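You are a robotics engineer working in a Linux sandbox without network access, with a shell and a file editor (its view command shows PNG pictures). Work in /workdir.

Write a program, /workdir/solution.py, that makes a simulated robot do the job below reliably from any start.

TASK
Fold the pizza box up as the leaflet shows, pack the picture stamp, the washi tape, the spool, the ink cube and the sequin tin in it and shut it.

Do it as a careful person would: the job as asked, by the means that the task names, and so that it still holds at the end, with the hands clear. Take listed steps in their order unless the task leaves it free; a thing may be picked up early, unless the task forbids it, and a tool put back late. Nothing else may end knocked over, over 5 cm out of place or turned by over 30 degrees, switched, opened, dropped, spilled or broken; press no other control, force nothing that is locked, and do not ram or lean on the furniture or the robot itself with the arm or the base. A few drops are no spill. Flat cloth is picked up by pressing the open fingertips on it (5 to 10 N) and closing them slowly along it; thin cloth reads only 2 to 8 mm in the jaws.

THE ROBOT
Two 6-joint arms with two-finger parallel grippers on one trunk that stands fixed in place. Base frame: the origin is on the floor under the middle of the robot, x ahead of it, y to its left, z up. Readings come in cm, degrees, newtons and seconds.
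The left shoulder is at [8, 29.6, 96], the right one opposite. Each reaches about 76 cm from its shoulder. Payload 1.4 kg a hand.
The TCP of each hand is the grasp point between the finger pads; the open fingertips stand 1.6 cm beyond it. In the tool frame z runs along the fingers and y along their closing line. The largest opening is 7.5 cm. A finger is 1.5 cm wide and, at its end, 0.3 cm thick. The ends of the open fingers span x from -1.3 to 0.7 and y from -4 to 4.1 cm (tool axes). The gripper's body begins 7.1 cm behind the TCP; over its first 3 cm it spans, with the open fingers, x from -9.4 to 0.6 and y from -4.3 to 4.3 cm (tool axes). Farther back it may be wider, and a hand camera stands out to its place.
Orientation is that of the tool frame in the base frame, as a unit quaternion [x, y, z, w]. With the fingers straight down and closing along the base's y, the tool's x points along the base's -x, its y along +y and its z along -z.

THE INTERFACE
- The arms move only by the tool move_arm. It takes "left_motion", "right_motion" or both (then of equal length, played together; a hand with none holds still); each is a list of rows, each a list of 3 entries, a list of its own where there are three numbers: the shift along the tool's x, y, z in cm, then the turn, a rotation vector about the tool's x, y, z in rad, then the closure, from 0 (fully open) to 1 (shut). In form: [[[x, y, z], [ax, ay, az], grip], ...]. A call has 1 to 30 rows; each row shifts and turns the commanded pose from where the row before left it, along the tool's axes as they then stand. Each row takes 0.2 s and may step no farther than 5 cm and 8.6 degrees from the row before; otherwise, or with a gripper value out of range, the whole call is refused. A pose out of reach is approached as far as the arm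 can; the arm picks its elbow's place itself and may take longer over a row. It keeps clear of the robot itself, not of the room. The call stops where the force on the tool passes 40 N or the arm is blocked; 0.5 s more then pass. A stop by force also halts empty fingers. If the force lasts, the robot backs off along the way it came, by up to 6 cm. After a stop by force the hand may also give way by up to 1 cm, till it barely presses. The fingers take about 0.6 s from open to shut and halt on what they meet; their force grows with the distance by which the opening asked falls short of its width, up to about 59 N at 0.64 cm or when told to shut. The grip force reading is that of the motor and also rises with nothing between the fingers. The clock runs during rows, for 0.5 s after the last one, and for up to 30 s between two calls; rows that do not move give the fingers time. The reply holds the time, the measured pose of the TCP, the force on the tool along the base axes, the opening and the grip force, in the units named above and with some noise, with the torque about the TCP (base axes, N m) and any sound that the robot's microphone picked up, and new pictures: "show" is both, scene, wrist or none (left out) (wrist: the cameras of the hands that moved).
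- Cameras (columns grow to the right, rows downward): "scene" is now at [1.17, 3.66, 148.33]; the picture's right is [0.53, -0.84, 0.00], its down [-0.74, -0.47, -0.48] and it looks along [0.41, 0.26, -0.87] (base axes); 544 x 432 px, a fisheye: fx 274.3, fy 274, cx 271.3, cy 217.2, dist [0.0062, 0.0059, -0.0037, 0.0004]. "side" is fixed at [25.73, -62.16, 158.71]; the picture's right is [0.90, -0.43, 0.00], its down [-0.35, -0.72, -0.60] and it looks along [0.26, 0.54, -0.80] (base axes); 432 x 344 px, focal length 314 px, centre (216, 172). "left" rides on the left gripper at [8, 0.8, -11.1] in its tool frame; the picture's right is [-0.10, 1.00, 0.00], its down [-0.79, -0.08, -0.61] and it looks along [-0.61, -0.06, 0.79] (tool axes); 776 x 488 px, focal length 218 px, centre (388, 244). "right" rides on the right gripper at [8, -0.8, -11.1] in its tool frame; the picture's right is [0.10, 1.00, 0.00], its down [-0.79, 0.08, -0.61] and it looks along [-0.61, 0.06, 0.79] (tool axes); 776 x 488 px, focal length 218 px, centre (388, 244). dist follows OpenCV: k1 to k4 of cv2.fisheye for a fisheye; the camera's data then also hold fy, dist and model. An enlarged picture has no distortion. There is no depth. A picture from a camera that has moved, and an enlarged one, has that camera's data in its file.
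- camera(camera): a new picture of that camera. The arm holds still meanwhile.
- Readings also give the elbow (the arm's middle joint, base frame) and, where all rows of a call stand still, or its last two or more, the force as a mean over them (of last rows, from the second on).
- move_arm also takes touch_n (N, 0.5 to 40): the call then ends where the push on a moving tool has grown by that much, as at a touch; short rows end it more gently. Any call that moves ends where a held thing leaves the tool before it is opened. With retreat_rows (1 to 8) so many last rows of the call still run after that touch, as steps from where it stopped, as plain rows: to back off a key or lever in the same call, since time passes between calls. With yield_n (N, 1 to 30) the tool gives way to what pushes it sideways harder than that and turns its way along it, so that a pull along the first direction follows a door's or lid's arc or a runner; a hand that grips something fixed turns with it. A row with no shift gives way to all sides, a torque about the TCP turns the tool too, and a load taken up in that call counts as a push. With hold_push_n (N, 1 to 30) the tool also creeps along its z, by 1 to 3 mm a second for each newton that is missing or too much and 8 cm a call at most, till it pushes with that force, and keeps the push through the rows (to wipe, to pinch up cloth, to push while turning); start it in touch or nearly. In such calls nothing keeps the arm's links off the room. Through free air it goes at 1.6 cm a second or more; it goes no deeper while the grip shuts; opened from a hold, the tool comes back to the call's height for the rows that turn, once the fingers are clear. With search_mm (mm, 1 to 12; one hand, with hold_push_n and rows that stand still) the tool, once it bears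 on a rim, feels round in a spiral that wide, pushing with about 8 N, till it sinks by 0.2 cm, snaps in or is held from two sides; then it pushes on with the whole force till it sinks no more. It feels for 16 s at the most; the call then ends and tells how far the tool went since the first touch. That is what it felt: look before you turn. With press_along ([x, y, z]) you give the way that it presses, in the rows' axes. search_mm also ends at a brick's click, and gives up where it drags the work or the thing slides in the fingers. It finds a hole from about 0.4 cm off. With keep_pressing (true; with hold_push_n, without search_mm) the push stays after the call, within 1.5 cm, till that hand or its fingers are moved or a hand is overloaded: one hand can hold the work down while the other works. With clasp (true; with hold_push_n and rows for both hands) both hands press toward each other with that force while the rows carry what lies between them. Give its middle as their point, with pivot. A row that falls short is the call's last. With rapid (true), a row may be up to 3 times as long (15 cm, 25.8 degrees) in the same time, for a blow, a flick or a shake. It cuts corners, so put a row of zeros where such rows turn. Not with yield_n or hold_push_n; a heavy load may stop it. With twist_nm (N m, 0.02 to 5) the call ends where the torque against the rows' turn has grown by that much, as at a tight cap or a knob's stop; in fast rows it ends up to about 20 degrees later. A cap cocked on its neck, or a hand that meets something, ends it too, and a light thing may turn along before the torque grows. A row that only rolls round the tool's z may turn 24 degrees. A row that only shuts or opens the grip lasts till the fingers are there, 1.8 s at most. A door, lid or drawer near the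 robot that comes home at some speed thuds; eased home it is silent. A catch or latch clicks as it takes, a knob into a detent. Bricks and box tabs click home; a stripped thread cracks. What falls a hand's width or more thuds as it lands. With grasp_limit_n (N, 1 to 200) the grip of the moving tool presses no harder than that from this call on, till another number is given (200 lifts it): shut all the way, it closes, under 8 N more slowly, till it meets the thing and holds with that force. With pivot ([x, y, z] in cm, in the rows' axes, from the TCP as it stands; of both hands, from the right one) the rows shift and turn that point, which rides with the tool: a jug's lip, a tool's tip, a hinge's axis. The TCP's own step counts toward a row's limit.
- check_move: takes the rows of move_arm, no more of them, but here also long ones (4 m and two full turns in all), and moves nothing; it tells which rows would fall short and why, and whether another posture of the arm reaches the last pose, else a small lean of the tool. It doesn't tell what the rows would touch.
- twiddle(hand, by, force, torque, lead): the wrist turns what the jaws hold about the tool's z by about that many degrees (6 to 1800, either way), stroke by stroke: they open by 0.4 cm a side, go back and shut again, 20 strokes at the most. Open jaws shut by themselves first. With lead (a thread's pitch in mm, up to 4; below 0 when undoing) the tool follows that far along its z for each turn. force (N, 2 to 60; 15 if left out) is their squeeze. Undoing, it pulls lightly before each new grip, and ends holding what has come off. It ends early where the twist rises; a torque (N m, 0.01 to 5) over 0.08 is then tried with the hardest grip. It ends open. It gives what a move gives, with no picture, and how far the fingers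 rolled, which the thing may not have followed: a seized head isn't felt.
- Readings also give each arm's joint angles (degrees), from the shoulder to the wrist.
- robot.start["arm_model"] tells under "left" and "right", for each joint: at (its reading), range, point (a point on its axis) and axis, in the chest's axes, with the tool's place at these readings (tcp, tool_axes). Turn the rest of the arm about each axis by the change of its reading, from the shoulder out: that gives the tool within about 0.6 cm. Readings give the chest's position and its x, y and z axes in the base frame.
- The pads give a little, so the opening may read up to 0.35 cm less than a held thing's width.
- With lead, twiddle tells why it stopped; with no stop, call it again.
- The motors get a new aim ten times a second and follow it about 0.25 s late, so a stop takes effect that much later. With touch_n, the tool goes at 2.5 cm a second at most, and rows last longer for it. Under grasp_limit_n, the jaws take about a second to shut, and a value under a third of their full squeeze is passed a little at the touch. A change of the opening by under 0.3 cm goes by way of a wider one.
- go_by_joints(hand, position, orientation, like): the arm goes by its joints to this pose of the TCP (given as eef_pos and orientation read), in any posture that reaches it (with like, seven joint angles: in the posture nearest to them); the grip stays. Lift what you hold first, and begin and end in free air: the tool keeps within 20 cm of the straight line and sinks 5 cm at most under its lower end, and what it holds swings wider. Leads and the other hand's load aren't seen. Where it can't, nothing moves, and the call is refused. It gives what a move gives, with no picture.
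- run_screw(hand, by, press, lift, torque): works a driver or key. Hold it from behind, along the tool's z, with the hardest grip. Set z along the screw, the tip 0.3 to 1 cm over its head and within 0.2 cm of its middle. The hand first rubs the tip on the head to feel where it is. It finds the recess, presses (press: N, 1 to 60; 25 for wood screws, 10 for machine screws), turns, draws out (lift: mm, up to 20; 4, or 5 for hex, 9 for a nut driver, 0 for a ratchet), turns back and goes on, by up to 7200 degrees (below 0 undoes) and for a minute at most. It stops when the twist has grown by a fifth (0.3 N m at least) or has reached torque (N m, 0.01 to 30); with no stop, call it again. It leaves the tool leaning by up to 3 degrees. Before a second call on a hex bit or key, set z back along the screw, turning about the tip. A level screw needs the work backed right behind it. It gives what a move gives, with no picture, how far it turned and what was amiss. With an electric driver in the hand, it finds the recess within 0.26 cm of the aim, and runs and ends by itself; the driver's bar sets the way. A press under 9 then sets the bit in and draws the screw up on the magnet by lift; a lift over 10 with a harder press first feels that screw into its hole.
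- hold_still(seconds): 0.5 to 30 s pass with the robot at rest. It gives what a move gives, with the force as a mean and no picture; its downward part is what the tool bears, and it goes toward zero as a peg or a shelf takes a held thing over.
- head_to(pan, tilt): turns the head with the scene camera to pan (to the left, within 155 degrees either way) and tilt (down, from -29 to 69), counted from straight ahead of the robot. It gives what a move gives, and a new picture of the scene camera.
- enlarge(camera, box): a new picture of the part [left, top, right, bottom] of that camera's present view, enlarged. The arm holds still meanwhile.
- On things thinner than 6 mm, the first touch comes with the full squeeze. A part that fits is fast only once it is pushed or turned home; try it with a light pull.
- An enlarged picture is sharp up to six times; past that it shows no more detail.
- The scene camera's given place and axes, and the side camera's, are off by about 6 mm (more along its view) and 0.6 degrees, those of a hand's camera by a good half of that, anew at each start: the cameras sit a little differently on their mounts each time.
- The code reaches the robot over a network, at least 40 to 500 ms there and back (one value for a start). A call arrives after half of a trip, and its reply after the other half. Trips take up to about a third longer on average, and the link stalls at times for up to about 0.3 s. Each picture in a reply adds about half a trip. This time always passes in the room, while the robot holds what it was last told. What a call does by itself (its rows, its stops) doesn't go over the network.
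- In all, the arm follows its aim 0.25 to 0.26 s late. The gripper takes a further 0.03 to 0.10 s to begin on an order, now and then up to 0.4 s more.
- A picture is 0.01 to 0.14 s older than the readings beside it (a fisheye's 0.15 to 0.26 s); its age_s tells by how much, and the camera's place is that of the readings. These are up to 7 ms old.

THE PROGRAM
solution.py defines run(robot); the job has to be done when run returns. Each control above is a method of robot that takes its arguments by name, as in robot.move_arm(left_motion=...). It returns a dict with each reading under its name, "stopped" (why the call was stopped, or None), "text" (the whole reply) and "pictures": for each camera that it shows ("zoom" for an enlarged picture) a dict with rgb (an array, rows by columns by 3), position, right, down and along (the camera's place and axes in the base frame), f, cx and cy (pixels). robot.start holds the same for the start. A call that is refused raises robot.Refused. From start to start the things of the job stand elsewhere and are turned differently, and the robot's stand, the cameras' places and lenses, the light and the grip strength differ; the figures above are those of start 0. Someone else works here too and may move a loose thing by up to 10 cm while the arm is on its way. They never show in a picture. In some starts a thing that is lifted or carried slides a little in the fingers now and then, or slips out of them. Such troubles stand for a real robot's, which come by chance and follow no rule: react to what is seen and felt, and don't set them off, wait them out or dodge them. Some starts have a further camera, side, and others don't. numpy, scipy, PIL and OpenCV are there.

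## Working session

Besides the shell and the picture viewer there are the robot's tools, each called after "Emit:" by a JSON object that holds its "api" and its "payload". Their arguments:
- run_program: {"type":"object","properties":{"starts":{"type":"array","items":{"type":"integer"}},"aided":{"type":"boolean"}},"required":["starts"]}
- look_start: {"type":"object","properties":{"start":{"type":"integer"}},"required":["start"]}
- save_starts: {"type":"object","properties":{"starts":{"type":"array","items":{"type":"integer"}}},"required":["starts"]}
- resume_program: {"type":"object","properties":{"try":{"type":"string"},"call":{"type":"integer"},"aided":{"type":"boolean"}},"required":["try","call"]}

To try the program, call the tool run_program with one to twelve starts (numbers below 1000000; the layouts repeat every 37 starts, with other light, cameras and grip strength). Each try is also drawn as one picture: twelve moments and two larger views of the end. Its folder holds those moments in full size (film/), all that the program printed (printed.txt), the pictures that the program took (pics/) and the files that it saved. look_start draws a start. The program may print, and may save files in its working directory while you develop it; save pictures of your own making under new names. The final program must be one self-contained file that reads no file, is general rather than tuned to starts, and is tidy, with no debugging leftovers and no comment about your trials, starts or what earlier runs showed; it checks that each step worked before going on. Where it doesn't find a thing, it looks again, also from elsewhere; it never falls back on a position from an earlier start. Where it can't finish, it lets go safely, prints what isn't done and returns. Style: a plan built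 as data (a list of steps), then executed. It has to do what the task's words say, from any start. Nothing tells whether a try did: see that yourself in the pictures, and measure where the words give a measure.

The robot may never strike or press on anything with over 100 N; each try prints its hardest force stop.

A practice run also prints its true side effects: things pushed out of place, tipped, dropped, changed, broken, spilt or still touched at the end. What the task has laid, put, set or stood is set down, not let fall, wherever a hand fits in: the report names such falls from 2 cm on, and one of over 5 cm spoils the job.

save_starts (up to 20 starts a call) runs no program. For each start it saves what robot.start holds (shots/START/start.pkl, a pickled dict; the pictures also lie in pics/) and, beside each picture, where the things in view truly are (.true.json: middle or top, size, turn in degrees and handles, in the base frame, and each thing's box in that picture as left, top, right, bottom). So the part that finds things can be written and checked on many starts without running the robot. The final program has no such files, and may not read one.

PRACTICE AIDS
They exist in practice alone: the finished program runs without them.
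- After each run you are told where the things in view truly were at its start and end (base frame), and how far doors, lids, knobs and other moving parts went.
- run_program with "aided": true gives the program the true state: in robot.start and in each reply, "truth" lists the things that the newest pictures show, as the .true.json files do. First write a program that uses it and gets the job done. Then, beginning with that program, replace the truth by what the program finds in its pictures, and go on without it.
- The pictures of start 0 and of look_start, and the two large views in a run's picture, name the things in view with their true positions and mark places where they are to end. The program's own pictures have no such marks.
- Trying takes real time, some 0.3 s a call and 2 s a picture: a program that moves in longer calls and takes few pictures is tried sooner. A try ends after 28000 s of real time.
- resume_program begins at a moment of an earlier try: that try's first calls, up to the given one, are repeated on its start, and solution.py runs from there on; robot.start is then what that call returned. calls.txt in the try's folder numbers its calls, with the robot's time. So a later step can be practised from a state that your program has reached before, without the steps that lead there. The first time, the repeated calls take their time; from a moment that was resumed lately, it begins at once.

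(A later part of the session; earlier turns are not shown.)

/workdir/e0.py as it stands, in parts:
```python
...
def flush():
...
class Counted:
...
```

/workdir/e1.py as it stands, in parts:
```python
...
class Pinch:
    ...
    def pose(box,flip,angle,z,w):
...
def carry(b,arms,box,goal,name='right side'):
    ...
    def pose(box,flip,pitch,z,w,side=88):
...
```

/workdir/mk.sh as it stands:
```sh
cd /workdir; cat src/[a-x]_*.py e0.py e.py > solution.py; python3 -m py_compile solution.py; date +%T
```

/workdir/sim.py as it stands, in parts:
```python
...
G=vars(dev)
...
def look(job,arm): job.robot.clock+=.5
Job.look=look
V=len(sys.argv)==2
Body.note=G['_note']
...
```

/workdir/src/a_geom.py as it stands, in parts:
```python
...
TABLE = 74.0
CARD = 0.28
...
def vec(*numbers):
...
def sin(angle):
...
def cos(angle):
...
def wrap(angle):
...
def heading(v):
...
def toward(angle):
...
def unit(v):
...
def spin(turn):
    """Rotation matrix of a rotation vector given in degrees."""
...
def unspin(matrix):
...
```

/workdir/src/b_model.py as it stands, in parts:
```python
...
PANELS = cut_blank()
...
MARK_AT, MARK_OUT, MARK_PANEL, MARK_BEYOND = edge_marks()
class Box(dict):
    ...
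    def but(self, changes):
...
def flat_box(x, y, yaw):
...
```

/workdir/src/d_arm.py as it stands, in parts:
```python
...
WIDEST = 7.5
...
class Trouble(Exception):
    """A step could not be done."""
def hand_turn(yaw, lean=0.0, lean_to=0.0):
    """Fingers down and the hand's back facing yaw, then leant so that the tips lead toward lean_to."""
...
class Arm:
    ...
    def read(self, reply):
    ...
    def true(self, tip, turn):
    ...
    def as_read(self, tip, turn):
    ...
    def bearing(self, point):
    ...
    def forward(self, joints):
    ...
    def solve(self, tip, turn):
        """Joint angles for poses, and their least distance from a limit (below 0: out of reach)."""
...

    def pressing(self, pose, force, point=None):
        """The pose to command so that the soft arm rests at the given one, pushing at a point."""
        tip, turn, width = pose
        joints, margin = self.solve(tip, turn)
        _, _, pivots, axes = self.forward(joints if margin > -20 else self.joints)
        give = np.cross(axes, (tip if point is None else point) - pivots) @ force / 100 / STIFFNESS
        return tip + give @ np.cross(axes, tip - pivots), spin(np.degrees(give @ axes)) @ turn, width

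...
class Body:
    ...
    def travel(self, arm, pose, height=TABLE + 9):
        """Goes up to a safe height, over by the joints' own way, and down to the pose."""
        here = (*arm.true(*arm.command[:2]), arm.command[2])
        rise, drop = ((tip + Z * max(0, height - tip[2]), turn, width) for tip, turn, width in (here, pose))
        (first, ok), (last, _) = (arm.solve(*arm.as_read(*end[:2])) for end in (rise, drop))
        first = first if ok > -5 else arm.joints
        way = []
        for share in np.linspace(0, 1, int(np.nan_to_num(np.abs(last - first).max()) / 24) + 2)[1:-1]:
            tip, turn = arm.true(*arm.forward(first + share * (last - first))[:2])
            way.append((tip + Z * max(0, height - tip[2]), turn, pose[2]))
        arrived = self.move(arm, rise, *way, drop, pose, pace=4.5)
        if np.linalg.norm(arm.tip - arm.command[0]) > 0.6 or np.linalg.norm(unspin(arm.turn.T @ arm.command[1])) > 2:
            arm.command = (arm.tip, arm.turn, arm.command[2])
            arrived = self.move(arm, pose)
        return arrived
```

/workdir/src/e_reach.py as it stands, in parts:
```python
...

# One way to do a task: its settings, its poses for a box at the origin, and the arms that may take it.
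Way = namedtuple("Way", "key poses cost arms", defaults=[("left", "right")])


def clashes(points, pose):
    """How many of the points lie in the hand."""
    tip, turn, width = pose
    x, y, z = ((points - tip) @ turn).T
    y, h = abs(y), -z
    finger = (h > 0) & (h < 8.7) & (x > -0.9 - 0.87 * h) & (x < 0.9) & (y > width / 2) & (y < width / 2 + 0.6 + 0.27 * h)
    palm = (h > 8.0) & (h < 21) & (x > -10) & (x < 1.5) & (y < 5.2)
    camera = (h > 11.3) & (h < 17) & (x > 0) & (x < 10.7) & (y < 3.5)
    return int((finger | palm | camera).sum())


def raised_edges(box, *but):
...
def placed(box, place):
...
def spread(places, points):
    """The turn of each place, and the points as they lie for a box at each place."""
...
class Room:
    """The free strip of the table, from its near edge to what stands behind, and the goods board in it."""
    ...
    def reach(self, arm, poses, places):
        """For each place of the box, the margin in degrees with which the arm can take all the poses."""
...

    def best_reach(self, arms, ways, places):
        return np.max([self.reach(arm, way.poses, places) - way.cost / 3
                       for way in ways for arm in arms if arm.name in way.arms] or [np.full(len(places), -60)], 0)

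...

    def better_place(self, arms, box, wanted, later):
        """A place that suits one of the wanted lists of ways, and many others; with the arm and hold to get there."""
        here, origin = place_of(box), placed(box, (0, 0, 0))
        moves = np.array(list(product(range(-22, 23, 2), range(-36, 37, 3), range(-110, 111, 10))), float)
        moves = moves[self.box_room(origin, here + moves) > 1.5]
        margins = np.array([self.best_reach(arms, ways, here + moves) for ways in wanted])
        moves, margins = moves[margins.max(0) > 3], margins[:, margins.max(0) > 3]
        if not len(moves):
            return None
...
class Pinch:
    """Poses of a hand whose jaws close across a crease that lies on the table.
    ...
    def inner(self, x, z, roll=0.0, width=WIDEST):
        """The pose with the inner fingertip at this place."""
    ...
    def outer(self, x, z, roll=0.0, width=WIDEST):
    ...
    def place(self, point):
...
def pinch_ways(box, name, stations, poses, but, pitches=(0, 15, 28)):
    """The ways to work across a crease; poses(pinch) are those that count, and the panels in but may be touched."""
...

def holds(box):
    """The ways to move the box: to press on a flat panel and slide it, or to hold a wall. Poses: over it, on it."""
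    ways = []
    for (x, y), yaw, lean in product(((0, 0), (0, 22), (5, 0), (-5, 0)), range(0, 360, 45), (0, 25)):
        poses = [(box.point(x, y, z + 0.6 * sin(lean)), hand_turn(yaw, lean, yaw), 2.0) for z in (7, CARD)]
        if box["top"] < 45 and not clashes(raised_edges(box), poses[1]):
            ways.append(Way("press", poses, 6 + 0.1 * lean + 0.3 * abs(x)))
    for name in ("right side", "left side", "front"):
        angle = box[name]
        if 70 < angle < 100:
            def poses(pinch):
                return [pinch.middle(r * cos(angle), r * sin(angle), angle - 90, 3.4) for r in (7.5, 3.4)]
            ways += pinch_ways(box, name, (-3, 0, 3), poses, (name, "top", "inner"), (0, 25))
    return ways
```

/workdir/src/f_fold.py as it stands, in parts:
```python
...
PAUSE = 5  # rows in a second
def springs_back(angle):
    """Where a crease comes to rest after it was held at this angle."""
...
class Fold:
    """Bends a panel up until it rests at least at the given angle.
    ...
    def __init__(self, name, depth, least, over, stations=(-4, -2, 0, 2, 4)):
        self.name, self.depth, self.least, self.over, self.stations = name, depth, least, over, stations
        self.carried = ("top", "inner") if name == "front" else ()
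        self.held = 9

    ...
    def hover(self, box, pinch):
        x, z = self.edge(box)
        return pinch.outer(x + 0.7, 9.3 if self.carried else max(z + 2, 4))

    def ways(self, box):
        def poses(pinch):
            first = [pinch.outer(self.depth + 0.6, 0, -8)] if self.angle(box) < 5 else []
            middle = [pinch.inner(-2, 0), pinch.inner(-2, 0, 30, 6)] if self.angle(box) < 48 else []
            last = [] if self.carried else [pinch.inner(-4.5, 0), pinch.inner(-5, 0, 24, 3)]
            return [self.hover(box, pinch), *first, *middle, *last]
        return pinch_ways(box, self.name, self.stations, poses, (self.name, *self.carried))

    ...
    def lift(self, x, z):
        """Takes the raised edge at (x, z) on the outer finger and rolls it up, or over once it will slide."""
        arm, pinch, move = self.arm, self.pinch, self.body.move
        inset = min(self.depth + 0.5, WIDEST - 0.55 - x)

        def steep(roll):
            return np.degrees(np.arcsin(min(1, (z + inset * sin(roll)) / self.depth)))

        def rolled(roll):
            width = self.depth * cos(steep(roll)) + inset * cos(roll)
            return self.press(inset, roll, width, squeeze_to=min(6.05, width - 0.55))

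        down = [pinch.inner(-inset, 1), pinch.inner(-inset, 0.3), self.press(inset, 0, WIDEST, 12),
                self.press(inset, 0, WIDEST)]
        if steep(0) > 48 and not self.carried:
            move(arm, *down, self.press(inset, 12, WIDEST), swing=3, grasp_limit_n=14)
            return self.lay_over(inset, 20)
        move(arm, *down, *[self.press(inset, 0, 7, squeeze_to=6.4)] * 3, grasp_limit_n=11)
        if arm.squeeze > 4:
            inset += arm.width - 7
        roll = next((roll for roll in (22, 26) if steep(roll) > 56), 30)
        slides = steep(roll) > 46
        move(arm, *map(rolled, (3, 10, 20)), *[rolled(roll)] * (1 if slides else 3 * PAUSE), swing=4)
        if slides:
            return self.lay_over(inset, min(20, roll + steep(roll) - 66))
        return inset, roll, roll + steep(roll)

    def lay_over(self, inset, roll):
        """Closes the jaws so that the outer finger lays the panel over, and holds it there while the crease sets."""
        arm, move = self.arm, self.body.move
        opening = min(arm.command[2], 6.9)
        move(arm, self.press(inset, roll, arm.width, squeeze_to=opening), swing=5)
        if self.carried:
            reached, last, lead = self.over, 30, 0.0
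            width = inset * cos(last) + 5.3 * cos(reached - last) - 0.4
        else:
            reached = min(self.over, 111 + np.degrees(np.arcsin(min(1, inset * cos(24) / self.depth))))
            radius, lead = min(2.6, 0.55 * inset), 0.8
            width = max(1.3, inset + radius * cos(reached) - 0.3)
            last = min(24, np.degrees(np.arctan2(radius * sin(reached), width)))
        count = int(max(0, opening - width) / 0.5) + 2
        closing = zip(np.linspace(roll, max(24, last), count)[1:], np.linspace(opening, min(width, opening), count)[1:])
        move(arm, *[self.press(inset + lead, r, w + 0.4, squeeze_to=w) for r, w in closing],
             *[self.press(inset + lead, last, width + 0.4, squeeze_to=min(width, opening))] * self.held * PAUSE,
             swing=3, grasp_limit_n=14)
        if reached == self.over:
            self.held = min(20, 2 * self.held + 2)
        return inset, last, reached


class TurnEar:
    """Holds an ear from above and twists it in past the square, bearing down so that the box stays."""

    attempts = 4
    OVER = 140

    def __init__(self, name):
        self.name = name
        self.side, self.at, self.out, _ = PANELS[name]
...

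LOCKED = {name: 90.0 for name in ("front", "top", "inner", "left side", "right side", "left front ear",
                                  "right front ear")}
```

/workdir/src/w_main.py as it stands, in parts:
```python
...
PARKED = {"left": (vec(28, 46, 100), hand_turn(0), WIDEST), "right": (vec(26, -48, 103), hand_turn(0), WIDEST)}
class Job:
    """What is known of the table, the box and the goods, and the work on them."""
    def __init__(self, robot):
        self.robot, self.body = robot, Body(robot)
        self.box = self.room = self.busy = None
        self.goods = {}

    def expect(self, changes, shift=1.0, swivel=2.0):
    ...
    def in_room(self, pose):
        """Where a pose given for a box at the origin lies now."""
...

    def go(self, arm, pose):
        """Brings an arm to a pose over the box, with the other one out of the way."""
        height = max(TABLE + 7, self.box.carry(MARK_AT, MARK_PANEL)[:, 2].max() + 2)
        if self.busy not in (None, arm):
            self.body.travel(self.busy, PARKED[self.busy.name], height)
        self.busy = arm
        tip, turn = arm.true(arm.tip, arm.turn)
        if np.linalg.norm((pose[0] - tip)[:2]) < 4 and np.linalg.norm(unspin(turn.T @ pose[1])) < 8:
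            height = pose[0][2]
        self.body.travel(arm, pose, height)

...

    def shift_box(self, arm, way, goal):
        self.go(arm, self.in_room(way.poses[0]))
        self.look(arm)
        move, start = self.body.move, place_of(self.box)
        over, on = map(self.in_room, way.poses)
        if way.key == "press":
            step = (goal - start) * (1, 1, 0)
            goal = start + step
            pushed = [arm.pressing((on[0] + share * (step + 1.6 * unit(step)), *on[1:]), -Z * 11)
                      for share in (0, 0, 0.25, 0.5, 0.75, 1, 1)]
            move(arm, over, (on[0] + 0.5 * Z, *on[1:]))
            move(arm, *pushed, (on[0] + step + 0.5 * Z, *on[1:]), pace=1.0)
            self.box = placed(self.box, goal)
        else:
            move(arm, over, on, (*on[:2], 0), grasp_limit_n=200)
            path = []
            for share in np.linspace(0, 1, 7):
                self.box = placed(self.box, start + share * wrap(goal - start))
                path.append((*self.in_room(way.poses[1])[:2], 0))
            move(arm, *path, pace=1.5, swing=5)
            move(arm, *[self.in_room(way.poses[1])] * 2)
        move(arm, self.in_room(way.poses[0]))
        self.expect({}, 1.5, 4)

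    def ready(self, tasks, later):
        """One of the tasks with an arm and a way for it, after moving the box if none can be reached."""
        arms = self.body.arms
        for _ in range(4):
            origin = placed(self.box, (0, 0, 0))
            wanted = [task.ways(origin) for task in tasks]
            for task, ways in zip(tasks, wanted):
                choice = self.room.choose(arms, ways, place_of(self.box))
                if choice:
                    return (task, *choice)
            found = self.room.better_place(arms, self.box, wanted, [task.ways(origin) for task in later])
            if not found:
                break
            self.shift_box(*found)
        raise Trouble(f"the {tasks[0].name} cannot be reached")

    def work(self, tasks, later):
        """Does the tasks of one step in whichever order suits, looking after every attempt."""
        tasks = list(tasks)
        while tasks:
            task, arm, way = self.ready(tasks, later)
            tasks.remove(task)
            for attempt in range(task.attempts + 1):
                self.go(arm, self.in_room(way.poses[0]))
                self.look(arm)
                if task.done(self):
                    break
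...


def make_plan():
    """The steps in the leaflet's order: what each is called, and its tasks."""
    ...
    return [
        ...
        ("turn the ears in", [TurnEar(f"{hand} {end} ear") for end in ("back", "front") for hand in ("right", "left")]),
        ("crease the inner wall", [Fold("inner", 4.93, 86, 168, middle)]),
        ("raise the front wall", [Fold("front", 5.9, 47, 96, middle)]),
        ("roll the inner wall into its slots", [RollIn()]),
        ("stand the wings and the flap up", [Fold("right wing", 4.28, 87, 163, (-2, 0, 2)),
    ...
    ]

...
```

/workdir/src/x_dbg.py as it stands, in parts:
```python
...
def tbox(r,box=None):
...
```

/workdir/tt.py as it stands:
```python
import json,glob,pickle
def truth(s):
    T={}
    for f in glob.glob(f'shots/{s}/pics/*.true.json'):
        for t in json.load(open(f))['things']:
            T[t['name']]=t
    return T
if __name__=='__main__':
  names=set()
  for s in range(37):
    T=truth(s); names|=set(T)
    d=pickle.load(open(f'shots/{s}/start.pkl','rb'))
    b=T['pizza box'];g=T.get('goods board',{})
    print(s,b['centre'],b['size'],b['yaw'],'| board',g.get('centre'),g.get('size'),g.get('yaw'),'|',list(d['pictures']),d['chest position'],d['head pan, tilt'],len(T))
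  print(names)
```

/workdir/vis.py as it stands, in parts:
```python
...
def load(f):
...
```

Emit:
{"api": "run_program", "payload": {"starts": [8], "aided": true}}

```text
start 8: the program ran to its end; ended at 72 s after 210 calls; force stops 0; side effects: none; picture: runs/037_start8/film.png
truly, at the start (base frame, cm): pizza box middle [39.3, -10.4, 74.1], turned 179.0 degrees; picture stamp middle [46.9, 28.5, 75.9], turned -79.0 degrees; pizza box inside top [39.3, -10.6, 74.3], turned 179.0 degrees; washi tape middle [56.1, 29.5, 75.7], turned -85.0 degrees; spool middle [52.2, 21.7, 76.3], turned -85.0 degrees; ink cube middle [42.6, 20.6, 75.8], turned -94.0 degrees; sequin tin middle [37.8, 27.6, 75.9], turned -85.0 degrees; pizza box right side middle [28.6, -10.2, 74.1], turned to -0.0 degrees (shut 90.0, open 0.0); pizza box right front ear middle [28.9, 1.1, 74.1], turned to -0.0 degrees (shut 90.0, open 0.0); pizza box front wall middle [39.6, 0.8, 74.1], turned to -0.0 degrees (shut 90.0, open 0.0); pizza box wall top middle [39.6, 3.7, 74.1], turned to -0.0 degrees (shut 90.0, open 0.0); pizza box right back ear middle [28.4, -21.4, 74.1], turned to 0.0 degrees (shut 90.0, open 0.0); pizza box inner wall middle [39.7, 6.6, 74.1], turned to -0.0 degrees (shut 90.0, open 0.0); pizza box back wall middle [39.1, -21.6, 74.1], turned to -0.0 degrees (shut 90.0, open 0.0); pizza box left side middle [50.0, -10.6, 74.1], turned to -0.0 degrees (shut 90.0, open 0.0); pizza box left front ear middle [50.3, 0.6, 74.1], turned to -0.0 degrees (shut 90.0, open 0.0)
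truly, at the end (base frame, cm): pizza box middle [39.3, -10.4, 74.1], turned 179.0 degrees; picture stamp middle [46.9, 28.5, 75.9], turned -79.0 degrees; pizza box inside top [39.3, -10.6, 74.3], turned 179.0 degrees; washi tape middle [56.1, 29.5, 75.7], turned -85.0 degrees; spool middle [52.2, 21.7, 76.3], turned -85.0 degrees; ink cube middle [42.6, 20.6, 75.8], turned -94.0 degrees; sequin tin middle [37.8, 27.6, 75.9], turned -85.0 degrees; pizza box left side middle [50.0, -10.6, 74.1], turned to -0.0 degrees (shut 90.0, open 0.0); pizza box front wall middle [39.6, 0.8, 74.1], turned to -0.0 degrees (shut 90.0, open 0.0); pizza box right side middle [28.6, -10.2, 74.1], turned to -0.0 degrees (shut 90.0, open 0.0); pizza box back wall middle [39.1, -21.6, 74.1], turned to -0.0 degrees (shut 90.0, open 0.0); pizza box wall top middle [39.6, 3.7, 74.1], turned to -0.0 degrees (shut 90.0, open 0.0); goods board middle [47.2, 25.1, 74.4], turned -85.0 degrees; pizza box left front ear middle [50.3, 0.6, 74.1], turned to -0.0 degrees (shut 90.0, open 0.0); pizza box left back ear middle [49.8, -21.8, 74.1], turned to 0.0 degrees (shut 90.0, open 0.0); pizza box right front ear middle [28.9, 1.1, 74.1], turned to -0.0 degrees (shut 90.0, open 0.0)
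truly, parts that move: pizza box right side turns from 90 (shut) to 0 (open) degrees: -0 at the start, -0 to -0 on the way, -0 at the end; pizza box right front ear turns from 90 (shut) to 0 (open) degrees: -0 at the start, -0 to -0 on the way, -0 at the end; pizza box front wall turns from 90 (shut) to 0 (open) degrees: -0 at the start, -0 to -0 on the way, -0 at the end; pizza box wall top turns from 90 (shut) to 0 (open) degrees: -0 at the start, -0 to -0 on the way, -0 at the end; pizza box right back ear turns from 90 (shut) to 0 (open) degrees: 0 at the start, 0 to 0 on the way, 0 at the end; pizza box inner wall turns from 90 (shut) to 0 (open) degrees: -0 at the start, -0 to -0 on the way, -0 at the end; pizza box back wall turns from 90 (shut) to 0 (open) degrees: -0 at the start, -0 to -0 on the way, -0 at the end; pizza box left side turns from 90 (shut) to 0 (open) degrees: -0 at the start, -0 to -0 on the way, -0 at the end
```

```bash
cd /workdir && cat > t2.py <<'EOF'
from dev import *
import re
from scipy.optimize import least_squares
D=pickle.load(open('runs/037_start8/meet.pkl','rb'))
for d in D[:3]: print(d[-1][:300])
S=[]
for tip,turn,j,a,R,d,t in D:
    m=re.search(r'rows? (\d+)[^:;]*: the arm would meet the other',t)
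    if m and int(m[1])>1: S.append((tip,turn,a-d*(int(m[1])-1.5),R))
print(len(S),np.sort([np.linalg.norm(s[0]-s[2]) for s in S]).round(0)[::6])
A,RA,B,RB=map(np.array,zip(*S))
def gap(p):
    C=np.c_[p[0::3],0*p[0::3],p[1::3]];r=p[2::3]
    a=A[:,None]+C@RA.transpose(0,2,1);b=B[:,None]+C@RB.transpose(0,2,1)
    return (np.linalg.norm(a[:,:,None]-b[:,None],axis=-1)-r[:,None]-r).min((1,2))
p0=np.array([0,-2,5, -2,-9,7, 8,-13,5, -4.5,-17,7,-4.5,-25,7.])
r=least_squares(lambda p:np.r_[gap(p),.2*(p-p0)],p0,loss='soft_l1');print(r.x.reshape(-1,3),np.sort(gap(r.x)).round(1)[::4],gap(r.x).max())
EOF
python3 t2.py
```

```text
every row is in reach
left hand would fall short: row 28 (row 28: the arm can't take that pose from this posture; short by 0.9 cm and 0.0 degrees; no clear posture reaches the last pose from here; it does with the tool turned by [-13.0, -6.0, 3.0] degrees about the base axes)
left hand would fall short: row 20, 21, 22, 23, 24, 25, 26, 27, 28 (row 20: the arm would meet the other arm; short by 0.7 cm and 0.0 degrees; no clear posture reaches the last pose from here; it does with the tool turned by [-23.0, -15.0, -13.0] degrees about the base axes)
158 [ 5.  6.  7.  7.  9. 10. 10. 11. 11. 12. 12. 12. 13. 13. 14. 14. 15. 16. 16. 17. 18. 19. 19. 20. 21. 22. 24.]
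[[ -0.49  -2.35   3.35]
 [ -0.72  -4.34   3.55]
 [ 15.19 -24.48   1.  ]
 [ -4.64 -18.17   6.7 ]
 [ -3.06 -18.56   5.47]] [-1.7 -1.4 -0.9 -0.8 -0.8 -0.7 -0.6 -0.6 -0.5 -0.4 -0.4 -0.3 -0.3 -0.3 -0.2 -0.2 -0.2 -0.2 -0.1 -0.1 -0.   0.   0.1  0.1  0.2  0.2  0.2  0.3  0.3  0.4  0.4  0.5  0.6
  0.7  0.7  0.8  0.9  1.2  1.5  1.9] 2.7233794050215963
```

```bash
cd /workdir && python3 - <<'EOF'
import re
s=open('src/e_reach.py').read()
s=s.replace('''# One way to do a task: its settings, its poses for a box at the origin, and the arms that may take it.
Way = namedtuple("Way", "key poses cost arms", defaults=[("left", "right")])
''','''HAND_BALLS = np.array([(0, 0, -2.5, 3.8), (-3, 0, -10, 6.5), (8, 0, -13.5, 3.8), (-4.6, 0, -18, 7.6), (-6, 0, -25, 7)])

# One way to do a task: its settings, its poses for a box at the origin, the ways in which the other hand may
# steady the box meanwhile (None if it need not), and the arms that may take it.
Way = namedtuple("Way", "key poses cost rests arms", defaults=[None, ("left", "right")])


def hand_gap(poses, other):
    """The least gap between a hand at any of the poses and the other hand."""
    balls = np.array([tip + HAND_BALLS[:, :3] @ turn.T for tip, turn, _ in (other, *poses)])
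    radii = HAND_BALLS[:, 3]
    return (np.linalg.norm(balls[1:, :, None] - balls[0], axis=-1) - radii[:, None] - radii).min()
''')
a=s.index('    def best_reach');b=s.index('    def better_place')
s=s[:a]+'''    def options(self, arms, ways, places):
        """Yields each arm, way and rest of the other hand, with its margin at each place, less a share of its cost."""
        known = {}
        for (arm, other), way in product((arms, arms[::-1]), ways):
            if arm.name not in way.arms:
                continue
            margin = self.reach(arm, way.poses, places) - way.cost / 3
            if way.rests is None:
                yield margin, arm, way, None
            for rest in way.rests if way.rests and margin.max() > 0 else ():
                if (other, rest.key) not in known:
                    known[other, rest.key] = self.reach(other, rest.poses, places) - rest.cost / 3
                between = heading(way.poses[0][0] - rest.poses[0][0]) + places[:, 2]
                uncrossed = 68 - abs(wrap(between - heading(arm.pivots[0] - other.pivots[0])))
                yield np.minimum(np.minimum(margin, known[other, rest.key]), uncrossed), arm, way, rest

    def best_reach(self, arms, ways, places):
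        best = np.full(len(places), -60.0)
        for margin, *_ in self.options(arms, ways, places):
            best = np.maximum(best, margin)
        return best

    def choose(self, arms, ways, place):
        """The arm, way and rest that suit best where the box stands; None if none will do."""
        def effort(arm, way):
            spins, tips = spread(place[None], way.poses[0][0][None])
            journey = abs(arm.solve(tips[0, 0], spins[0] @ way.poses[0][1])[0] - arm.joints).sum()
            return 0.7 * way.cost + np.nan_to_num(journey) ** 0.5 / 2

        scored = [(min(margin[0], 9) - effort(arm, way) - (effort(arms[arm is arms[0]], rest) if rest else 0),
                   arm, way, rest) for margin, arm, way, rest in self.options(arms, ways, place[None]) if margin[0] > 0]
        return max(scored, key=lambda option: option[0])[1:] if scored else None

'''+s[b:]
a=s.index('def holds(box)')
s=s[:a]+'''def steadied(box, ways, spots):
    """The ways, each with the rests of the other hand that keep clear of it: open fingertips pressed on a spot."""
    edges, rests = raised_edges(box), []
    for (x, y), yaw, lean in product(spots, range(0, 360, 45), (0, 22, 36)):
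        poses = [(box.point(x, y, z + 0.6 * sin(lean)), hand_turn(yaw, lean, yaw), 5.0) for z in (7, CARD)]
        if not clashes(edges, poses[1]):
            rests.append(Way((x, y, yaw, lean), poses, 0.1 * lean + 0.2 * abs(x)))
    return [way._replace(rests=[rest for rest in rests if hand_gap(way.poses, rest.poses[1]) > 0.5]) for way in ways]


'''+s[a:]
s=s.replace('''    finger = (h > 0) & (h < 8.7) & (x > -0.9 - 0.87 * h) & (x < 0.9) & (y > width / 2) & (y < width / 2 + 0.6 + 0.27 * h)
''','''    beyond_pad = y - width / 2
    finger = (h > 0) & (h < 8.7) & (x > -0.9 - 0.87 * h) & (x < 0.9) & (beyond_pad > 0) & (beyond_pad < 0.6 + 0.27 * h)
''')
open('src/e_reach.py','w').write(s)

s=open('src/f_fold.py').read()
a=s.index('class TurnEar');b=s.index('LOCKED = ')
s=s[:a]+'''ON_LID = [(x, y) for x in (-4, 0, 4) for y in (18, 27)]
ON_FRONT = [(x, -15.8) for x in (-4, 0, 4)]


def fingers_extent(turn, direction, height):
    """How far the shut fingers reach from their tip in a level direction, up to a height above it."""
    edges = [(vec(x, y, 0) @ turn.T, vec(slant, 0.9 * y, -1) @ turn.T)
             for x, slant in ((0.6, 0), (-0.6, -0.87)) for y in (-0.3, 0.3)]
    return max((start + run * h) @ direction for start, run in edges for h in (0, (height - start[2]) / run[2]))


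class TurnEar:
    """Sweeps an ear in past the square with the shut fingers, while the other hand steadies the box."""

    attempts = 4

    def __init__(self, name):
        self.name, self.over = name, 134
        _, self.at, self.out, _ = PANELS[name]

    def done(self, job):
        return job.box[self.name] > 67

    def behind(self, box, key, angle, gap=0.0, z=3.3):
        """The pose with the fingers a gap behind the ear, as it would stand at this angle."""
        turned, turn = box.but({self.name: angle}), hand_turn(*key, key[0])
        inward = unit(turned.way(0, 0, 1, self.name) * (1, 1, 0))
        point = turned.point(np.sign(self.at[0]) * 12.7, self.at[1] + self.out[1] * 3.9, 0, self.name)
        along = np.cross(Z, inward)
        middle = (fingers_extent(turn, along, 2.2) - fingers_extent(turn, -along, 2.2)) / 2
        tip = point - inward * (fingers_extent(turn, inward, 2.2) + gap) - along * middle
        return vec(*tip[:2], TABLE + z), turn, 0.0

    def ways(self, box):
        angle, ways = box[self.name], []
        edges = raised_edges(box, self.name)
        for key in product(range(0, 360, 45), (0, 22, 34)):
            poses = [self.behind(box, key, angle, 1, 8), *(self.behind(box, key, a) for a in (angle, 70, self.over))]
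            ways.append(Way(key, poses, 0.1 * key[1] + max(clashes(edges, pose) for pose in poses)))
        return steadied(box, ways, ON_LID + ON_FRONT)

    def attempt(self, job, arm, key):
        box, move = job.box, job.body.move
        start, rest = box[self.name], springs_back(self.over)
        move(arm, self.behind(box, key, start, 1, 7.5), self.behind(box, key, start, 1), pace=1.5, grasp_limit_n=200)
        angles = [*np.linspace(start, self.over, 14), *[self.over] * 4 * PAUSE, *np.linspace(self.over, rest - 8, 7)]
        move(arm, *(self.behind(box, key, angle) for angle in angles), self.behind(box, key, rest - 8, 0.3, 7.5))
        self.over = min(150, self.over + 8)
        job.expect({self.name: rest})


FRONT_PARTS = ("front", "top", "inner")


class RaiseFront:
    """Slips a finger under the edge of the inner wall and swings the whole front up against the ears."""

    name = "front wall"
    attempts = 5

    def done(self, job):
        return job.box["front"] > 42

    @staticmethod
    def on_arc(pinch, angle, radius):
        return pinch.outer(radius * cos(angle), radius * sin(angle) - CARD, min(-10, 0.4 * angle - 35))

    def ways(self, box):
        def poses(pinch):
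            x, z = pinch.place(box.point(0, -19.35, 0, "inner"))
            return [pinch.outer(x + 1, z + 4, -35), *(self.on_arc(pinch, a, r) for a, r in ((0, 11.7), (50, 9.4), (95, 9.4)))]
        return steadied(box, pinch_ways(box, "front", (-3, 0, 3), poses, FRONT_PARTS), ON_LID)

    def attempt(self, job, arm, key):
        box, move, pinch = job.box, job.body.move, Pinch(job.box, "front", *key)
        x, z = pinch.place(box.point(0, -19.35, 0, "inner"))
        low = max(-CARD + 0.1, z - 1.6)
        move(arm, pinch.outer(x + 1, z + 2, -35), pinch.outer(x + 1, low, -35), pinch.outer(x - 1.3, low, -35), pace=0.7)
        first, radius = heading((x - 1.3, low + CARD)), np.hypot(x, z) - 1.4
        angles = [*np.linspace(first, 97, 24)[1:], *[97] * 6 * PAUSE, *np.linspace(97, 50, 8)]
        move(arm, *(self.on_arc(pinch, angle, radius) for angle in angles))
        move(arm, self.on_arc(pinch, 42, 11), self.on_arc(pinch, 52, 14))
        job.expect({"front": 54})


class RollIn:
    """Pushes the front upright by the inner wall, rolls that down over the ears and pinches it home."""

    name = "inner wall"
    attempts = 4

    def done(self, job):
        return job.box["top"] + job.box["inner"] > 165

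    def ways(self, box):
        def poses(pinch):
            x, z = pinch.place(box.point(0, -19.35, 0, "inner"))
            return [pinch.inner(x + 1.6, z + 2, 0, 4.5), pinch.inner(-4.5, 6, 0, 4.5), pinch.inner(-1, 2, 0, 1)]
        ears = ("left front ear", "right front ear")
        return steadied(box, pinch_ways(box, "front", (-1, 0, 1), poses, FRONT_PARTS + ears), ON_LID)

    def attempt(self, job, arm, key):
        box, move, pinch = job.box, job.body.move, Pinch(job.box, "front", *key)

        def behind_edge(front, gap=0.0, down=1.2):
            x, z = pinch.place(box.but({"front": front}).point(0, -19.35, 0, "inner"))
            return pinch.inner(x + 0.6 + gap, z - down, 0, 4.5)

        def on_wall(fold):
            bent = box.but({"front": 93, "top": 0.3 * fold, "inner": 0.7 * fold})
            x, z = pinch.place(bent.point(0, -17.9, 0, "inner"))
            return pinch.inner(x, z, 0, 4.8 if fold < 100 else -x)

        move(arm, behind_edge(box["front"], 1, -1.5), behind_edge(box["front"], 1), pace=1.5, grasp_limit_n=25)
        move(arm, *map(behind_edge, np.linspace(box["front"], 93, 10)))
        for fold in range(15, 180, 15):
            if fold > box["top"] + box["inner"] + 10:
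                move(arm, on_wall(fold), pace=0.4)
        move(arm, *[pinch.middle(-0.5, 2.0, 0, 0)] * 4, grasp_limit_n=40)
        move(arm, *[arm.pressing(pinch.middle(-0.5, 1.9, 0, 0), -Z * 12)] * 4)
        move(arm, pinch.middle(-0.5, 2.0, 0, 3), pinch.middle(-0.5, 2.0, 0, 3), pinch.middle(-0.5, 10, 0, 3))
        job.expect(LOCKED)


'''+s[b:]
s=s.replace('''        self.carried = ("top", "inner") if name == "front" else ()\n''','')
s=s.replace("9.3 if self.carried else max(z + 2, 4)","max(z + 2, 4)")
s=s.replace("last = [] if self.carried else [pinch","last = [] if self.over is None else [pinch")
s=s.replace("(self.name, *self.carried))","(self.name,))")
s=s.replace(" and not self.carried","")
a=s.index('        if self.carried:');b=s.index('        count = int(max(0, opening')
s=s[:a]+'''        reached = min(self.over, 111 + np.degrees(np.arcsin(min(1, inset * cos(24) / self.depth))))
        radius, lead = min(2.6, 0.55 * inset), 0.8
        width = max(1.3, inset + radius * cos(reached) - 0.3)
        last = min(24, np.degrees(np.arctan2(radius * sin(reached), width)))
'''+s[b:]
open('src/f_fold.py','w').write(s)

s=open('src/d_arm.py').read()
s=s.replace('''    def pressing(self''','''    def raised(self, pose, height):
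        """The pose lifted to at least this height, leant outward as far as the wrist needs for that."""
        tip = pose[0] + Z * max(0, height - pose[0][2])
        turns = [spin(np.cross(toward(self.bearing(tip)), Z) * lean) @ pose[1] for lean in range(0, 50, 7)]
        return tip, next((turn for turn in turns if self.solve(*self.as_read(tip, turn))[1] > 1), pose[1]), pose[2]

    def pressing(self''')
s=s.replace("rise, drop = ((tip + Z * max(0, height - tip[2]), turn, width) for tip, turn, width in (here, pose))","rise, drop = arm.raised(here, height), arm.raised(pose, height)")
s=s.replace('''            tip, turn = arm.true(*arm.forward(first + share * (last - first))[:2])
            way.append((tip + Z * max(0, height - tip[2]), turn, pose[2]))
''','''            way.append(arm.raised((*arm.true(*arm.forward(first + share * (last - first))[:2]), pose[2]), height))
''')
open('src/d_arm.py','w').write(s)

s=open('src/w_main.py').read()
s=re.sub(r'PARKED = .*\n','''PARKED = {name: (vec(32, 42 * s, 97), hand_turn(20 * s, 20, 20 * s), WIDEST) for name, s in (("left", 1), ("right", -1))}
''',s)
s=s.replace("self.box = self.room = self.busy = None","self.box = self.room = self.resting = None\n        self.parked = set()")
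a=s.index('    def go(self');b=s.index('    def shift_box')
s=s[:a]+'''    def other(self, arm):
        return self.body.arms[arm is self.body.left]

    def go(self, arm, pose):
        """Brings an arm to a pose, over everything that stands on the table."""
        if self.resting and self.resting[0] is arm:
            self.body.move(arm, self.resting[2], pace=1)
            self.resting = None
        self.parked.discard(arm)
        height = max(TABLE + 7, self.box.carry(MARK_AT, MARK_PANEL)[:, 2].max() + 2)
        tip, turn = arm.true(arm.tip, arm.turn)
        if np.linalg.norm((pose[0] - tip)[:2]) < 4 and np.linalg.norm(unspin(turn.T @ pose[1])) < 8:
            height = pose[0][2]
        if not (self.body.travel(arm, pose, height) or self.body.travel(arm, pose, height)):
            raise Trouble(f"the {arm.name} arm could not get to its place")

    def park(self, arm):
        if arm not in self.parked:
            self.go(arm, PARKED[arm.name])
            self.parked.add(arm)

    def steady(self, arm, rest):
        """Has an arm press the box to the table, or keep out of the way if there is no rest for it."""
        if rest is None:
            self.park(arm)
        elif not self.resting or self.resting[:2] != (arm, rest.key):
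            worker = self.other(arm)
            if hand_gap([self.in_room(pose) for pose in rest.poses], (worker.tip, worker.turn, 0)) < 8:
                self.park(worker)
            self.go(arm, self.in_room(rest.poses[0]))
            self.look(arm)
            tip, turn, width = self.in_room(rest.poses[1])
            near = (tip + 0.7 * Z, turn, width)
            self.body.move(arm, near, arm.pressing((tip, turn, width), -Z * 14), pace=1)
            self.resting = (arm, rest.key, near)

    def let_go(self):
        for arm in self.body.arms:
            self.park(arm)

'''+s[b:]
s=s.replace('''    def shift_box(self, arm, way, goal):
''','''    def shift_box(self, arm, way, goal):
        self.park(self.other(arm))
''')
s=s.replace("One of the tasks with an arm and a way for it","One of the tasks with an arm, a way and a rest for it")
a=s.index('            task, arm, way = self.ready');b=s.index('def make_plan')
s=s[:a]+'''            task, arm, way, rest = self.ready(tasks, later)
            tasks.remove(task)
            self.approach(arm, way, rest)
            for _ in range(task.attempts):
                if task.done(self):
                    break
                before = arm, way.key, rest and rest.key
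                _, arm, way, rest = self.ready([task], tasks or later)
                if (arm, way.key, rest and rest.key) != before or self.far_from(arm, way):
                    self.approach(arm, way, rest)
                task.attempt(self, arm, way.key)
                self.approach(arm, next(w for w in task.ways(placed(self.box, (0, 0, 0))) if w.key == way.key), rest)
            if not task.done(self):
                raise Trouble(f"the {task.name} did not come right in {task.attempts} attempts")

    def far_from(self, arm, way):
        return np.linalg.norm(self.in_room(way.poses[0])[0] - arm.tip) > 4

    def approach(self, arm, way, rest):
        self.steady(self.other(arm), rest)
        self.go(arm, self.in_room(way.poses[0]))
        self.look(arm)


'''+s[b:]
s=s.replace('''        ("crease the inner wall", [Fold("inner", 4.93, 86, 168, middle)]),
        ("raise the front wall", [Fold("front", 5.9, 47, 96, middle)]),
''','''        ("lift the front edge", [Fold("inner", 4.93, 6, None, middle)]),
        ("raise the front wall", [RaiseFront()]),
''')
open('src/w_main.py','w').write(s)

s=open('e0.py').read()
s+='''import builtins
def print(*a):
    with open('out.txt','a') as f: builtins.print(*a,file=f)
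def resume(robot,first,last=99,box={},near=None):
    job=Job(robot);plan=make_plan()
    r=robot.head_to(pan=-10,tilt=60);robot.start['truth']=robot.start['truth']+r['truth']
    job.box=tbox(robot.start,flat_box(0,0,0).but(box))
    job.room=Room(near[0],near[0]+35,near[1])
    for arm in job.body.arms: arm.command=(arm.tip,arm.turn,arm.width)
    for i in range(first,min(last,len(plan))):
        job.work(plan[i][1],[t for _,l in plan[i+1:i+2] for t in l]);print('done',plan[i][0])
    return job
ROOMS={8:(23.5,(47.3,25,-84.8)),0:(33,(51.3,18.4,-65)),14:(24,(32.8,26.8,174))}
_run=run
def run(robot):
    try: main(Counted(robot))
    except Trouble as t: print('TROUBLE',t)
    finally: flush()
'''
open('e0.py','w').write(s)
s=open('sim.py').read()
s=s.replace("V=len(sys.argv)==2","V=len(sys.argv)==2;G['print']=print")
open('sim.py','w').write(s)
EOF
cat > e.py <<'EOF'
def main(robot):
    resume(robot,1,5,near=ROOMS[8])
EOF
python3 sim.py 8; sh mk.sh; sed -n 98,103p runs/036_start8/calls.txt | cut -c1-100
```

```text
15:27:38
98 215.7 s move_arm
99 217.3 s move_arm
100 218.8 s move_arm
101 218.9 s camera
102 225.7 s move_arm
103 225.8 s cameraTraceback (most recent call last):
  File "/workdir/sim.py", line 37, in <module>
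    f=Fake(n);G['run'](f)
              ~~~~~~~~^^^
  File "<string>", line 64, in run
NameError: name 'main' is not defined. Did you mean: 'min'?
```

```bash
cd /workdir && sed -i "s/G\['run'\](f)/G['_run'](f)/" sim.py && python3 sim.py 8 && python3 sim.py 0 1 5 10 14 35
```

```text
room 23.5 [ 47.3  25.  -84.8]
done: stand the sides up
   margin right -23.0 [ 51. -22.  83.] [  6.  40.  85.  55.  90. 141.]
   margin right -33.0 [ 45. -17.  79.] [ 16.  34. 107.  40.  90. 151.]
   margin right -33.0 [ 45. -17.  79.] [ 16.  34. 107.  40.  90. 151.]
   margin right -26.0 [ 46. -21.  83.] [  9.  29. 103.  48.  90. 144.]
   margin left -55.0 [29.  1. 83.] [  52.   20.  117.   43.   90. -173.]
   margin left -61.0 [35.  0. 79.] [  46.   34.  107.   40.   90. -179.]
   margin left -61.0 [34.  1. 83.] [  46.   27.  106.   47.   90. -179.]
   margin left -61.0 [34.  1. 83.] [  46.   27.  106.   47.   90. -179.]
   margin left -60.0 [51.  2. 83.] [ 29.  77.  nan  nan  68. -87.]
   margin left -60.0 [50.  1. 79.] [ 33.  83.  nan  nan  94. 169.]
   margin left -60.0 [45. -4. 79.] [ 42.  83.  nan  nan  91. 177.]
   margin left -60.0 [46.  1. 83.] [ 37.  78.  nan  nan  93. 172.]
done: turn the ears in
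done: lift the front edge
done: raise the front wall
done: roll the inner wall into its slots
done: stand the wings and the flap up
8 cpu 11 clock 575 bad 12 
0 cpu 11 clock 611 bad 9 |rc||||rc|
1 cpu 14 clock 555 bad 0 rc|||||rc|
5 cpu 15 clock 634 bad 8 rc|rc||rc||rc|
10 cpu 14 clock 661 bad 10 rc|rc||rc|rc||
14 cpu 13 clock 604 bad 8 |lc||||lc|
35 cpu 13 clock 648 bad 4 rc|||rc|rc||
```

Emit:
{"api": "resume_program", "payload": {"try": "036_start8", "call": 100, "aided": true}}

```text
start 8: the program ran to its end; ended at 299 s after 35 calls; force stops 0; side effects: swap box front is still touched; swap box roll is still touched; swap box inner is still touched; picture: runs/038_start8/film.png
truly, at the start (base frame, cm): pizza box middle [39.3, -10.4, 74.1], turned 179.0 degrees; picture stamp middle [46.9, 28.5, 75.9], turned -79.0 degrees; pizza box inside top [39.3, -10.6, 74.3], turned 179.0 degrees; washi tape middle [56.1, 29.5, 75.7], turned -85.0 degrees; spool middle [52.2, 21.7, 76.3], turned -85.0 degrees; ink cube middle [42.6, 20.6, 75.8], turned -94.0 degrees; sequin tin middle [37.8, 27.6, 75.9], turned -85.0 degrees; pizza box right side middle [28.6, -10.2, 74.1], turned to -0.0 degrees (shut 90.0, open 0.0); pizza box right front ear middle [28.9, 1.1, 74.1], turned to -0.0 degrees (shut 90.0, open 0.0); pizza box front wall middle [39.6, 0.8, 74.1], turned to -0.0 degrees (shut 90.0, open 0.0); pizza box wall top middle [39.6, 3.7, 74.1], turned to -0.0 degrees (shut 90.0, open 0.0); pizza box right back ear middle [28.4, -21.4, 74.1], turned to 0.0 degrees (shut 90.0, open 0.0); pizza box inner wall middle [39.7, 6.6, 74.1], turned to -0.0 degrees (shut 90.0, open 0.0); pizza box back wall middle [39.1, -21.6, 74.1], turned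 to -0.0 degrees (shut 90.0, open 0.0); pizza box left side middle [50.0, -10.6, 74.1], turned to -0.0 degrees (shut 90.0, open 0.0); pizza box left front ear middle [50.3, 0.6, 74.1], turned to -0.0 degrees (shut 90.0, open 0.0)
truly, at the end (base frame, cm): pizza box middle [39.6, -10.8, 74.2], turned -178.0 degrees; picture stamp middle [46.9, 28.5, 75.9], turned -79.0 degrees; pizza box inside top [39.6, -10.9, 74.3], turned -178.0 degrees; washi tape middle [56.1, 29.5, 75.7], turned -85.0 degrees; spool middle [52.2, 21.7, 76.3], turned -85.0 degrees; ink cube middle [42.6, 20.6, 75.8], turned -94.0 degrees; sequin tin middle [37.8, 27.6, 75.9], turned -85.0 degrees; pizza box inner wall middle [38.9, 6.2, 74.1], turned to 0.1 degrees (shut 90.0, open 0.0); pizza box wall top middle [39.1, 3.4, 74.1], turned to -0.0 degrees (shut 90.0, open 0.0); pizza box front wall middle [39.2, 0.5, 74.1], turned to -0.0 degrees (shut 90.0, open 0.0); pizza box right back ear middle [31.5, -22.2, 76.7], turned to 1.4 degrees (shut 90.0, open 0.0); pizza box right front ear middle [30.6, 0.2, 76.7], turned to -0.5 degrees (shut 90.0, open 0.0); pizza box left front ear middle [47.8, 0.8, 76.7], turned to -0.8 degrees (shut 90.0, open 0.0); pizza box back wall middle [40.0, -22.0, 74.2], turned to -0.0 degrees (shut 90.0, open 0.0); pizza box right side middle [31.0, -11.1, 76.7], turned to 80.9 degrees (shut 90.0, open 0.0); pizza box right lid wing middle [30.7, -33.4, 74.2], turned to 0.0 degrees (shut 90.0, open 0.0)
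truly, parts that move: pizza box right side turns from 90 (shut) to 0 (open) degrees: -0 at the start, -0 to 137 on the way, 80.9 at the end; pizza box right front ear turns from 90 (shut) to 0 (open) degrees: -0 at the start, -5 to -0 on the way, -0.5 at the end; pizza box front wall turns from 90 (shut) to 0 (open) degrees: -0 at the start, -0.1 to 0.7 on the way, -0 at the end; pizza box wall top turns from 90 (shut) to 0 (open) degrees: -0 at the start, -0.5 to -0 on the way, -0 at the end; pizza box right back ear turns from 90 (shut) to 0 (open) degrees: 0 at the start, -4.9 to 1.4 on the way, 1.4 at the end; pizza box inner wall turns from 90 (shut) to 0 (open) degrees: -0 at the start, -0.1 to 0.6 on the way, 0.1 at the end; pizza box back wall turns from 90 (shut) to 0 (open) degrees: -0 at the start, -0.1 to 0.2 on the way, -0 at the end; pizza box left side turns from 90 (shut) to 0 (open) degrees: -0 at the start, -0 to 136.5 on the way, 80.5 at the end
```

```bash
cd /workdir && python3 - <<'EOF'
s=open('src/f_fold.py').read()
s=s.replace('''        turned, turn = box.but({self.name: angle}), hand_turn(*key, key[0])
''','''        yaw = box["yaw"] + key[0]
        turned, turn = box.but({self.name: angle}), hand_turn(yaw, key[1], yaw)
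''')
open('src/f_fold.py','w').write(s)
EOF
python3 sim.py 8; sh mk.sh
```

```text
room 23.5 [ 47.3  25.  -84.8]
done: stand the sides up
done: turn the ears in
done: lift the front edge
done: raise the front wall
done: roll the inner wall into its slots
done: stand the wings and the flap up
8 cpu 11 clock 539 bad 0 
15:38:21
```

Emit:
{"api": "resume_program", "payload": {"try": "036_start8", "call": 100, "aided": true}}

```text
start 8: the program ran to its end; ended at 308 s after 36 calls; force stops 0; side effects: swap box front is still touched; swap box roll is still touched; picture: runs/039_start8/film.png
truly, at the start (base frame, cm): pizza box middle [39.3, -10.4, 74.1], turned 179.0 degrees; picture stamp middle [46.9, 28.5, 75.9], turned -79.0 degrees; pizza box inside top [39.3, -10.6, 74.3], turned 179.0 degrees; washi tape middle [56.1, 29.5, 75.7], turned -85.0 degrees; spool middle [52.2, 21.7, 76.3], turned -85.0 degrees; ink cube middle [42.6, 20.6, 75.8], turned -94.0 degrees; sequin tin middle [37.8, 27.6, 75.9], turned -85.0 degrees; pizza box right side middle [28.6, -10.2, 74.1], turned to -0.0 degrees (shut 90.0, open 0.0); pizza box right front ear middle [28.9, 1.1, 74.1], turned to -0.0 degrees (shut 90.0, open 0.0); pizza box front wall middle [39.6, 0.8, 74.1], turned to -0.0 degrees (shut 90.0, open 0.0); pizza box wall top middle [39.6, 3.7, 74.1], turned to -0.0 degrees (shut 90.0, open 0.0); pizza box right back ear middle [28.4, -21.4, 74.1], turned to 0.0 degrees (shut 90.0, open 0.0); pizza box inner wall middle [39.7, 6.6, 74.1], turned to -0.0 degrees (shut 90.0, open 0.0); pizza box back wall middle [39.1, -21.6, 74.1], turned to -0.0 degrees (shut 90.0, open 0.0); pizza box left side middle [50.0, -10.6, 74.1],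 turned to -0.0 degrees (shut 90.0, open 0.0); pizza box left front ear middle [50.3, 0.6, 74.1], turned to -0.0 degrees (shut 90.0, open 0.0)
truly, at the end (base frame, cm): pizza box middle [40.6, -9.8, 74.2], turned -173.0 degrees; picture stamp middle [46.9, 28.5, 75.9], turned -79.0 degrees; pizza box inside top [40.6, -10.0, 74.3], turned -173.0 degrees; washi tape middle [56.1, 29.5, 75.7], turned -85.0 degrees; spool middle [52.2, 21.7, 76.3], turned -85.0 degrees; ink cube middle [42.6, 20.6, 75.8], turned -94.0 degrees; sequin tin middle [37.8, 27.6, 75.9], turned -85.0 degrees; pizza box wall top middle [38.9, 4.2, 74.1], turned to 0.2 degrees (shut 90.0, open 0.0); pizza box inner wall middle [38.6, 7.0, 74.2], turned to 0.0 degrees (shut 90.0, open 0.0); pizza box front wall middle [39.3, 1.3, 74.1], turned to -0.0 degrees (shut 90.0, open 0.0); pizza box right back ear middle [33.7, -21.9, 76.7], turned to 6.1 degrees (shut 90.0, open 0.0); pizza box right front ear middle [30.7, 0.3, 76.7], turned to -0.8 degrees (shut 90.0, open 0.0); pizza box left front ear middle [47.8, 2.4, 76.7], turned to -0.8 degrees (shut 90.0, open 0.0); pizza box back wall middle [41.9, -21.0, 74.2], turned to -0.1 degrees (shut 90.0, open 0.0); pizza box right side middle [32.1, -10.8, 76.7], turned to 80.9 degrees (shut 90.0, open 0.0); pizza box right lid wing middle [33.6, -33.1, 74.2], turned to 0.1 degrees (shut 90.0, open 0.0)
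truly, parts that move: pizza box right side turns from 90 (shut) to 0 (open) degrees: -0 at the start, -0 to 118.2 on the way, 80.9 at the end; pizza box right front ear turns from 90 (shut) to 0 (open) degrees: -0 at the start, -0.9 to -0 on the way, -0.8 at the end; pizza box front wall turns from 90 (shut) to 0 (open) degrees: -0 at the start, -0.1 to 0.4 on the way, -0 at the end; pizza box wall top turns from 90 (shut) to 0 (open) degrees: -0 at the start, -0.6 to 0.2 on the way, 0.2 at the end; pizza box right back ear turns from 90 (shut) to 0 (open) degrees: 0 at the start, -0.6 to 6.9 on the way, 6.1 at the end; pizza box inner wall turns from 90 (shut) to 0 (open) degrees: -0 at the start, -0.1 to 0.7 on the way, 0 at the end; pizza box back wall turns from 90 (shut) to 0 (open) degrees: -0 at the start, -1.7 to -0 on the way, -0.1 at the end; pizza box left side turns from 90 (shut) to 0 (open) degrees: -0 at the start, -0 to 80.7 on the way, 80.6 at the end
```

```bash
cd /workdir && cat $(ls -dt runs/* | head -1)/out.txt
```

```text
 L0 c4/2 t230 l m0.6 x 38.8 y -10.9 yaw 180 Rside 80 Lside 81
 L2 c12/8 t250 r m0.9 Rbear 3
 L7 c31/22 t294 r m1.0 x 40.0 y -10.2 yaw -176 Rbear 5
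 L8 c36/26 t308 r m0.9 x 40.6 yaw -173
TROUBLE the right back ear did not come right in 4 attempts
```

```bash
cd /workdir && python3 - <<'EOF'
s=open('src/f_fold.py').read()
a=s.index('def fingers_extent');b=s.index('FRONT_PARTS = ')
s=s[:a]+'''class TurnEar:
    """Holds an ear from above and twists it in past the square, while the other hand steadies the box."""

    attempts = 4
    OVER = 138

    def __init__(self, name):
        self.name = name
        self.side, self.at, self.out, _ = PANELS[name]

    def done(self, job):
        return job.box[self.name] > 66

    def grip(self, box, flip, angle, z, width=0.0):
        turned = box.but({self.name: angle, self.side: 88})
        x, y = np.sign(self.at[0]) * (8.15 + z), self.at[1] + self.out[1] * (4.3 if flip else 2.6)
        yaw = heading(turned.way(*self.out, self.name)) + 180 * flip
        return turned.point(x, y, CARD / 2, self.name), hand_turn(yaw), width

    def ways(self, box):
        angles = np.linspace(box[self.name], self.OVER, 5)
        ways = [Way(flip, [self.grip(box, flip, angles[0], 7.5, 4), *(self.grip(box, flip, a, 2.5) for a in angles)],
                    2 * flip) for flip in (0, 1)]
        return steadied(box, ways, ON_LID + ON_FRONT)

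    def attempt(self, job, arm, flip):
        box, move = job.box, job.body.move
        start, rest = box[self.name], springs_back(self.OVER)
        move(arm, *(self.grip(box, flip, start, z, width) for z, width in ((7.5, 4), (2.5, 4), (2.5, 0))),
             grasp_limit_n=200)
        angles = [*np.linspace(start, self.OVER, 18), *[self.OVER] * 4 * PAUSE, *np.linspace(self.OVER, rest, 9)]
        move(arm, *(self.grip(box, flip, angle, 2.4) for angle in angles), swing=8.4)
        move(arm, *(self.grip(box, flip, rest, z, width) for z, width in ((2.4, 0), (2.4, 2.5), (7.5, 2.5))))
        job.expect({self.name: rest})


'''+s[b:]
open('src/f_fold.py','w').write(s)
EOF
python3 sim.py 8; python3 sim.py 0 1 5 10 14 35; sh mk.sh
```

```text
room 23.5 [ 47.3  25.  -84.8]
done: stand the sides up
shift left (0, 1, 0) [ 39. -10. 179.] [ 37.  -7. 179.]
shift left (0, 1, 0) [ 37.  -7. 179.] [ 39.  -7. 159.]
done: turn the ears in
done: lift the front edge
done: raise the front wall
done: roll the inner wall into its slots
shift left (0, 1, 0) [ 39.  -7. 159.] [ 41.  -4. 159.]
done: stand the wings and the flap up
8 cpu 9 clock 600 bad 0 
0 cpu 4 clock 264 bad 0 |rc stopped, as the right front ear cannot be reached;
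1 cpu 8 clock 575 bad 0 rc|||||rc|
5 cpu 11 clock 627 bad 0 rc|rclc||||lc|
10 cpu 4 clock 247 bad 0 rc| stopped, as the right front ear cannot be reached;
14 cpu 7 clock 593 bad 0 |lc|||||
35 cpu 4 clock 252 bad 0 rc| stopped, as the right front ear cannot be reached;
15:41:35
```

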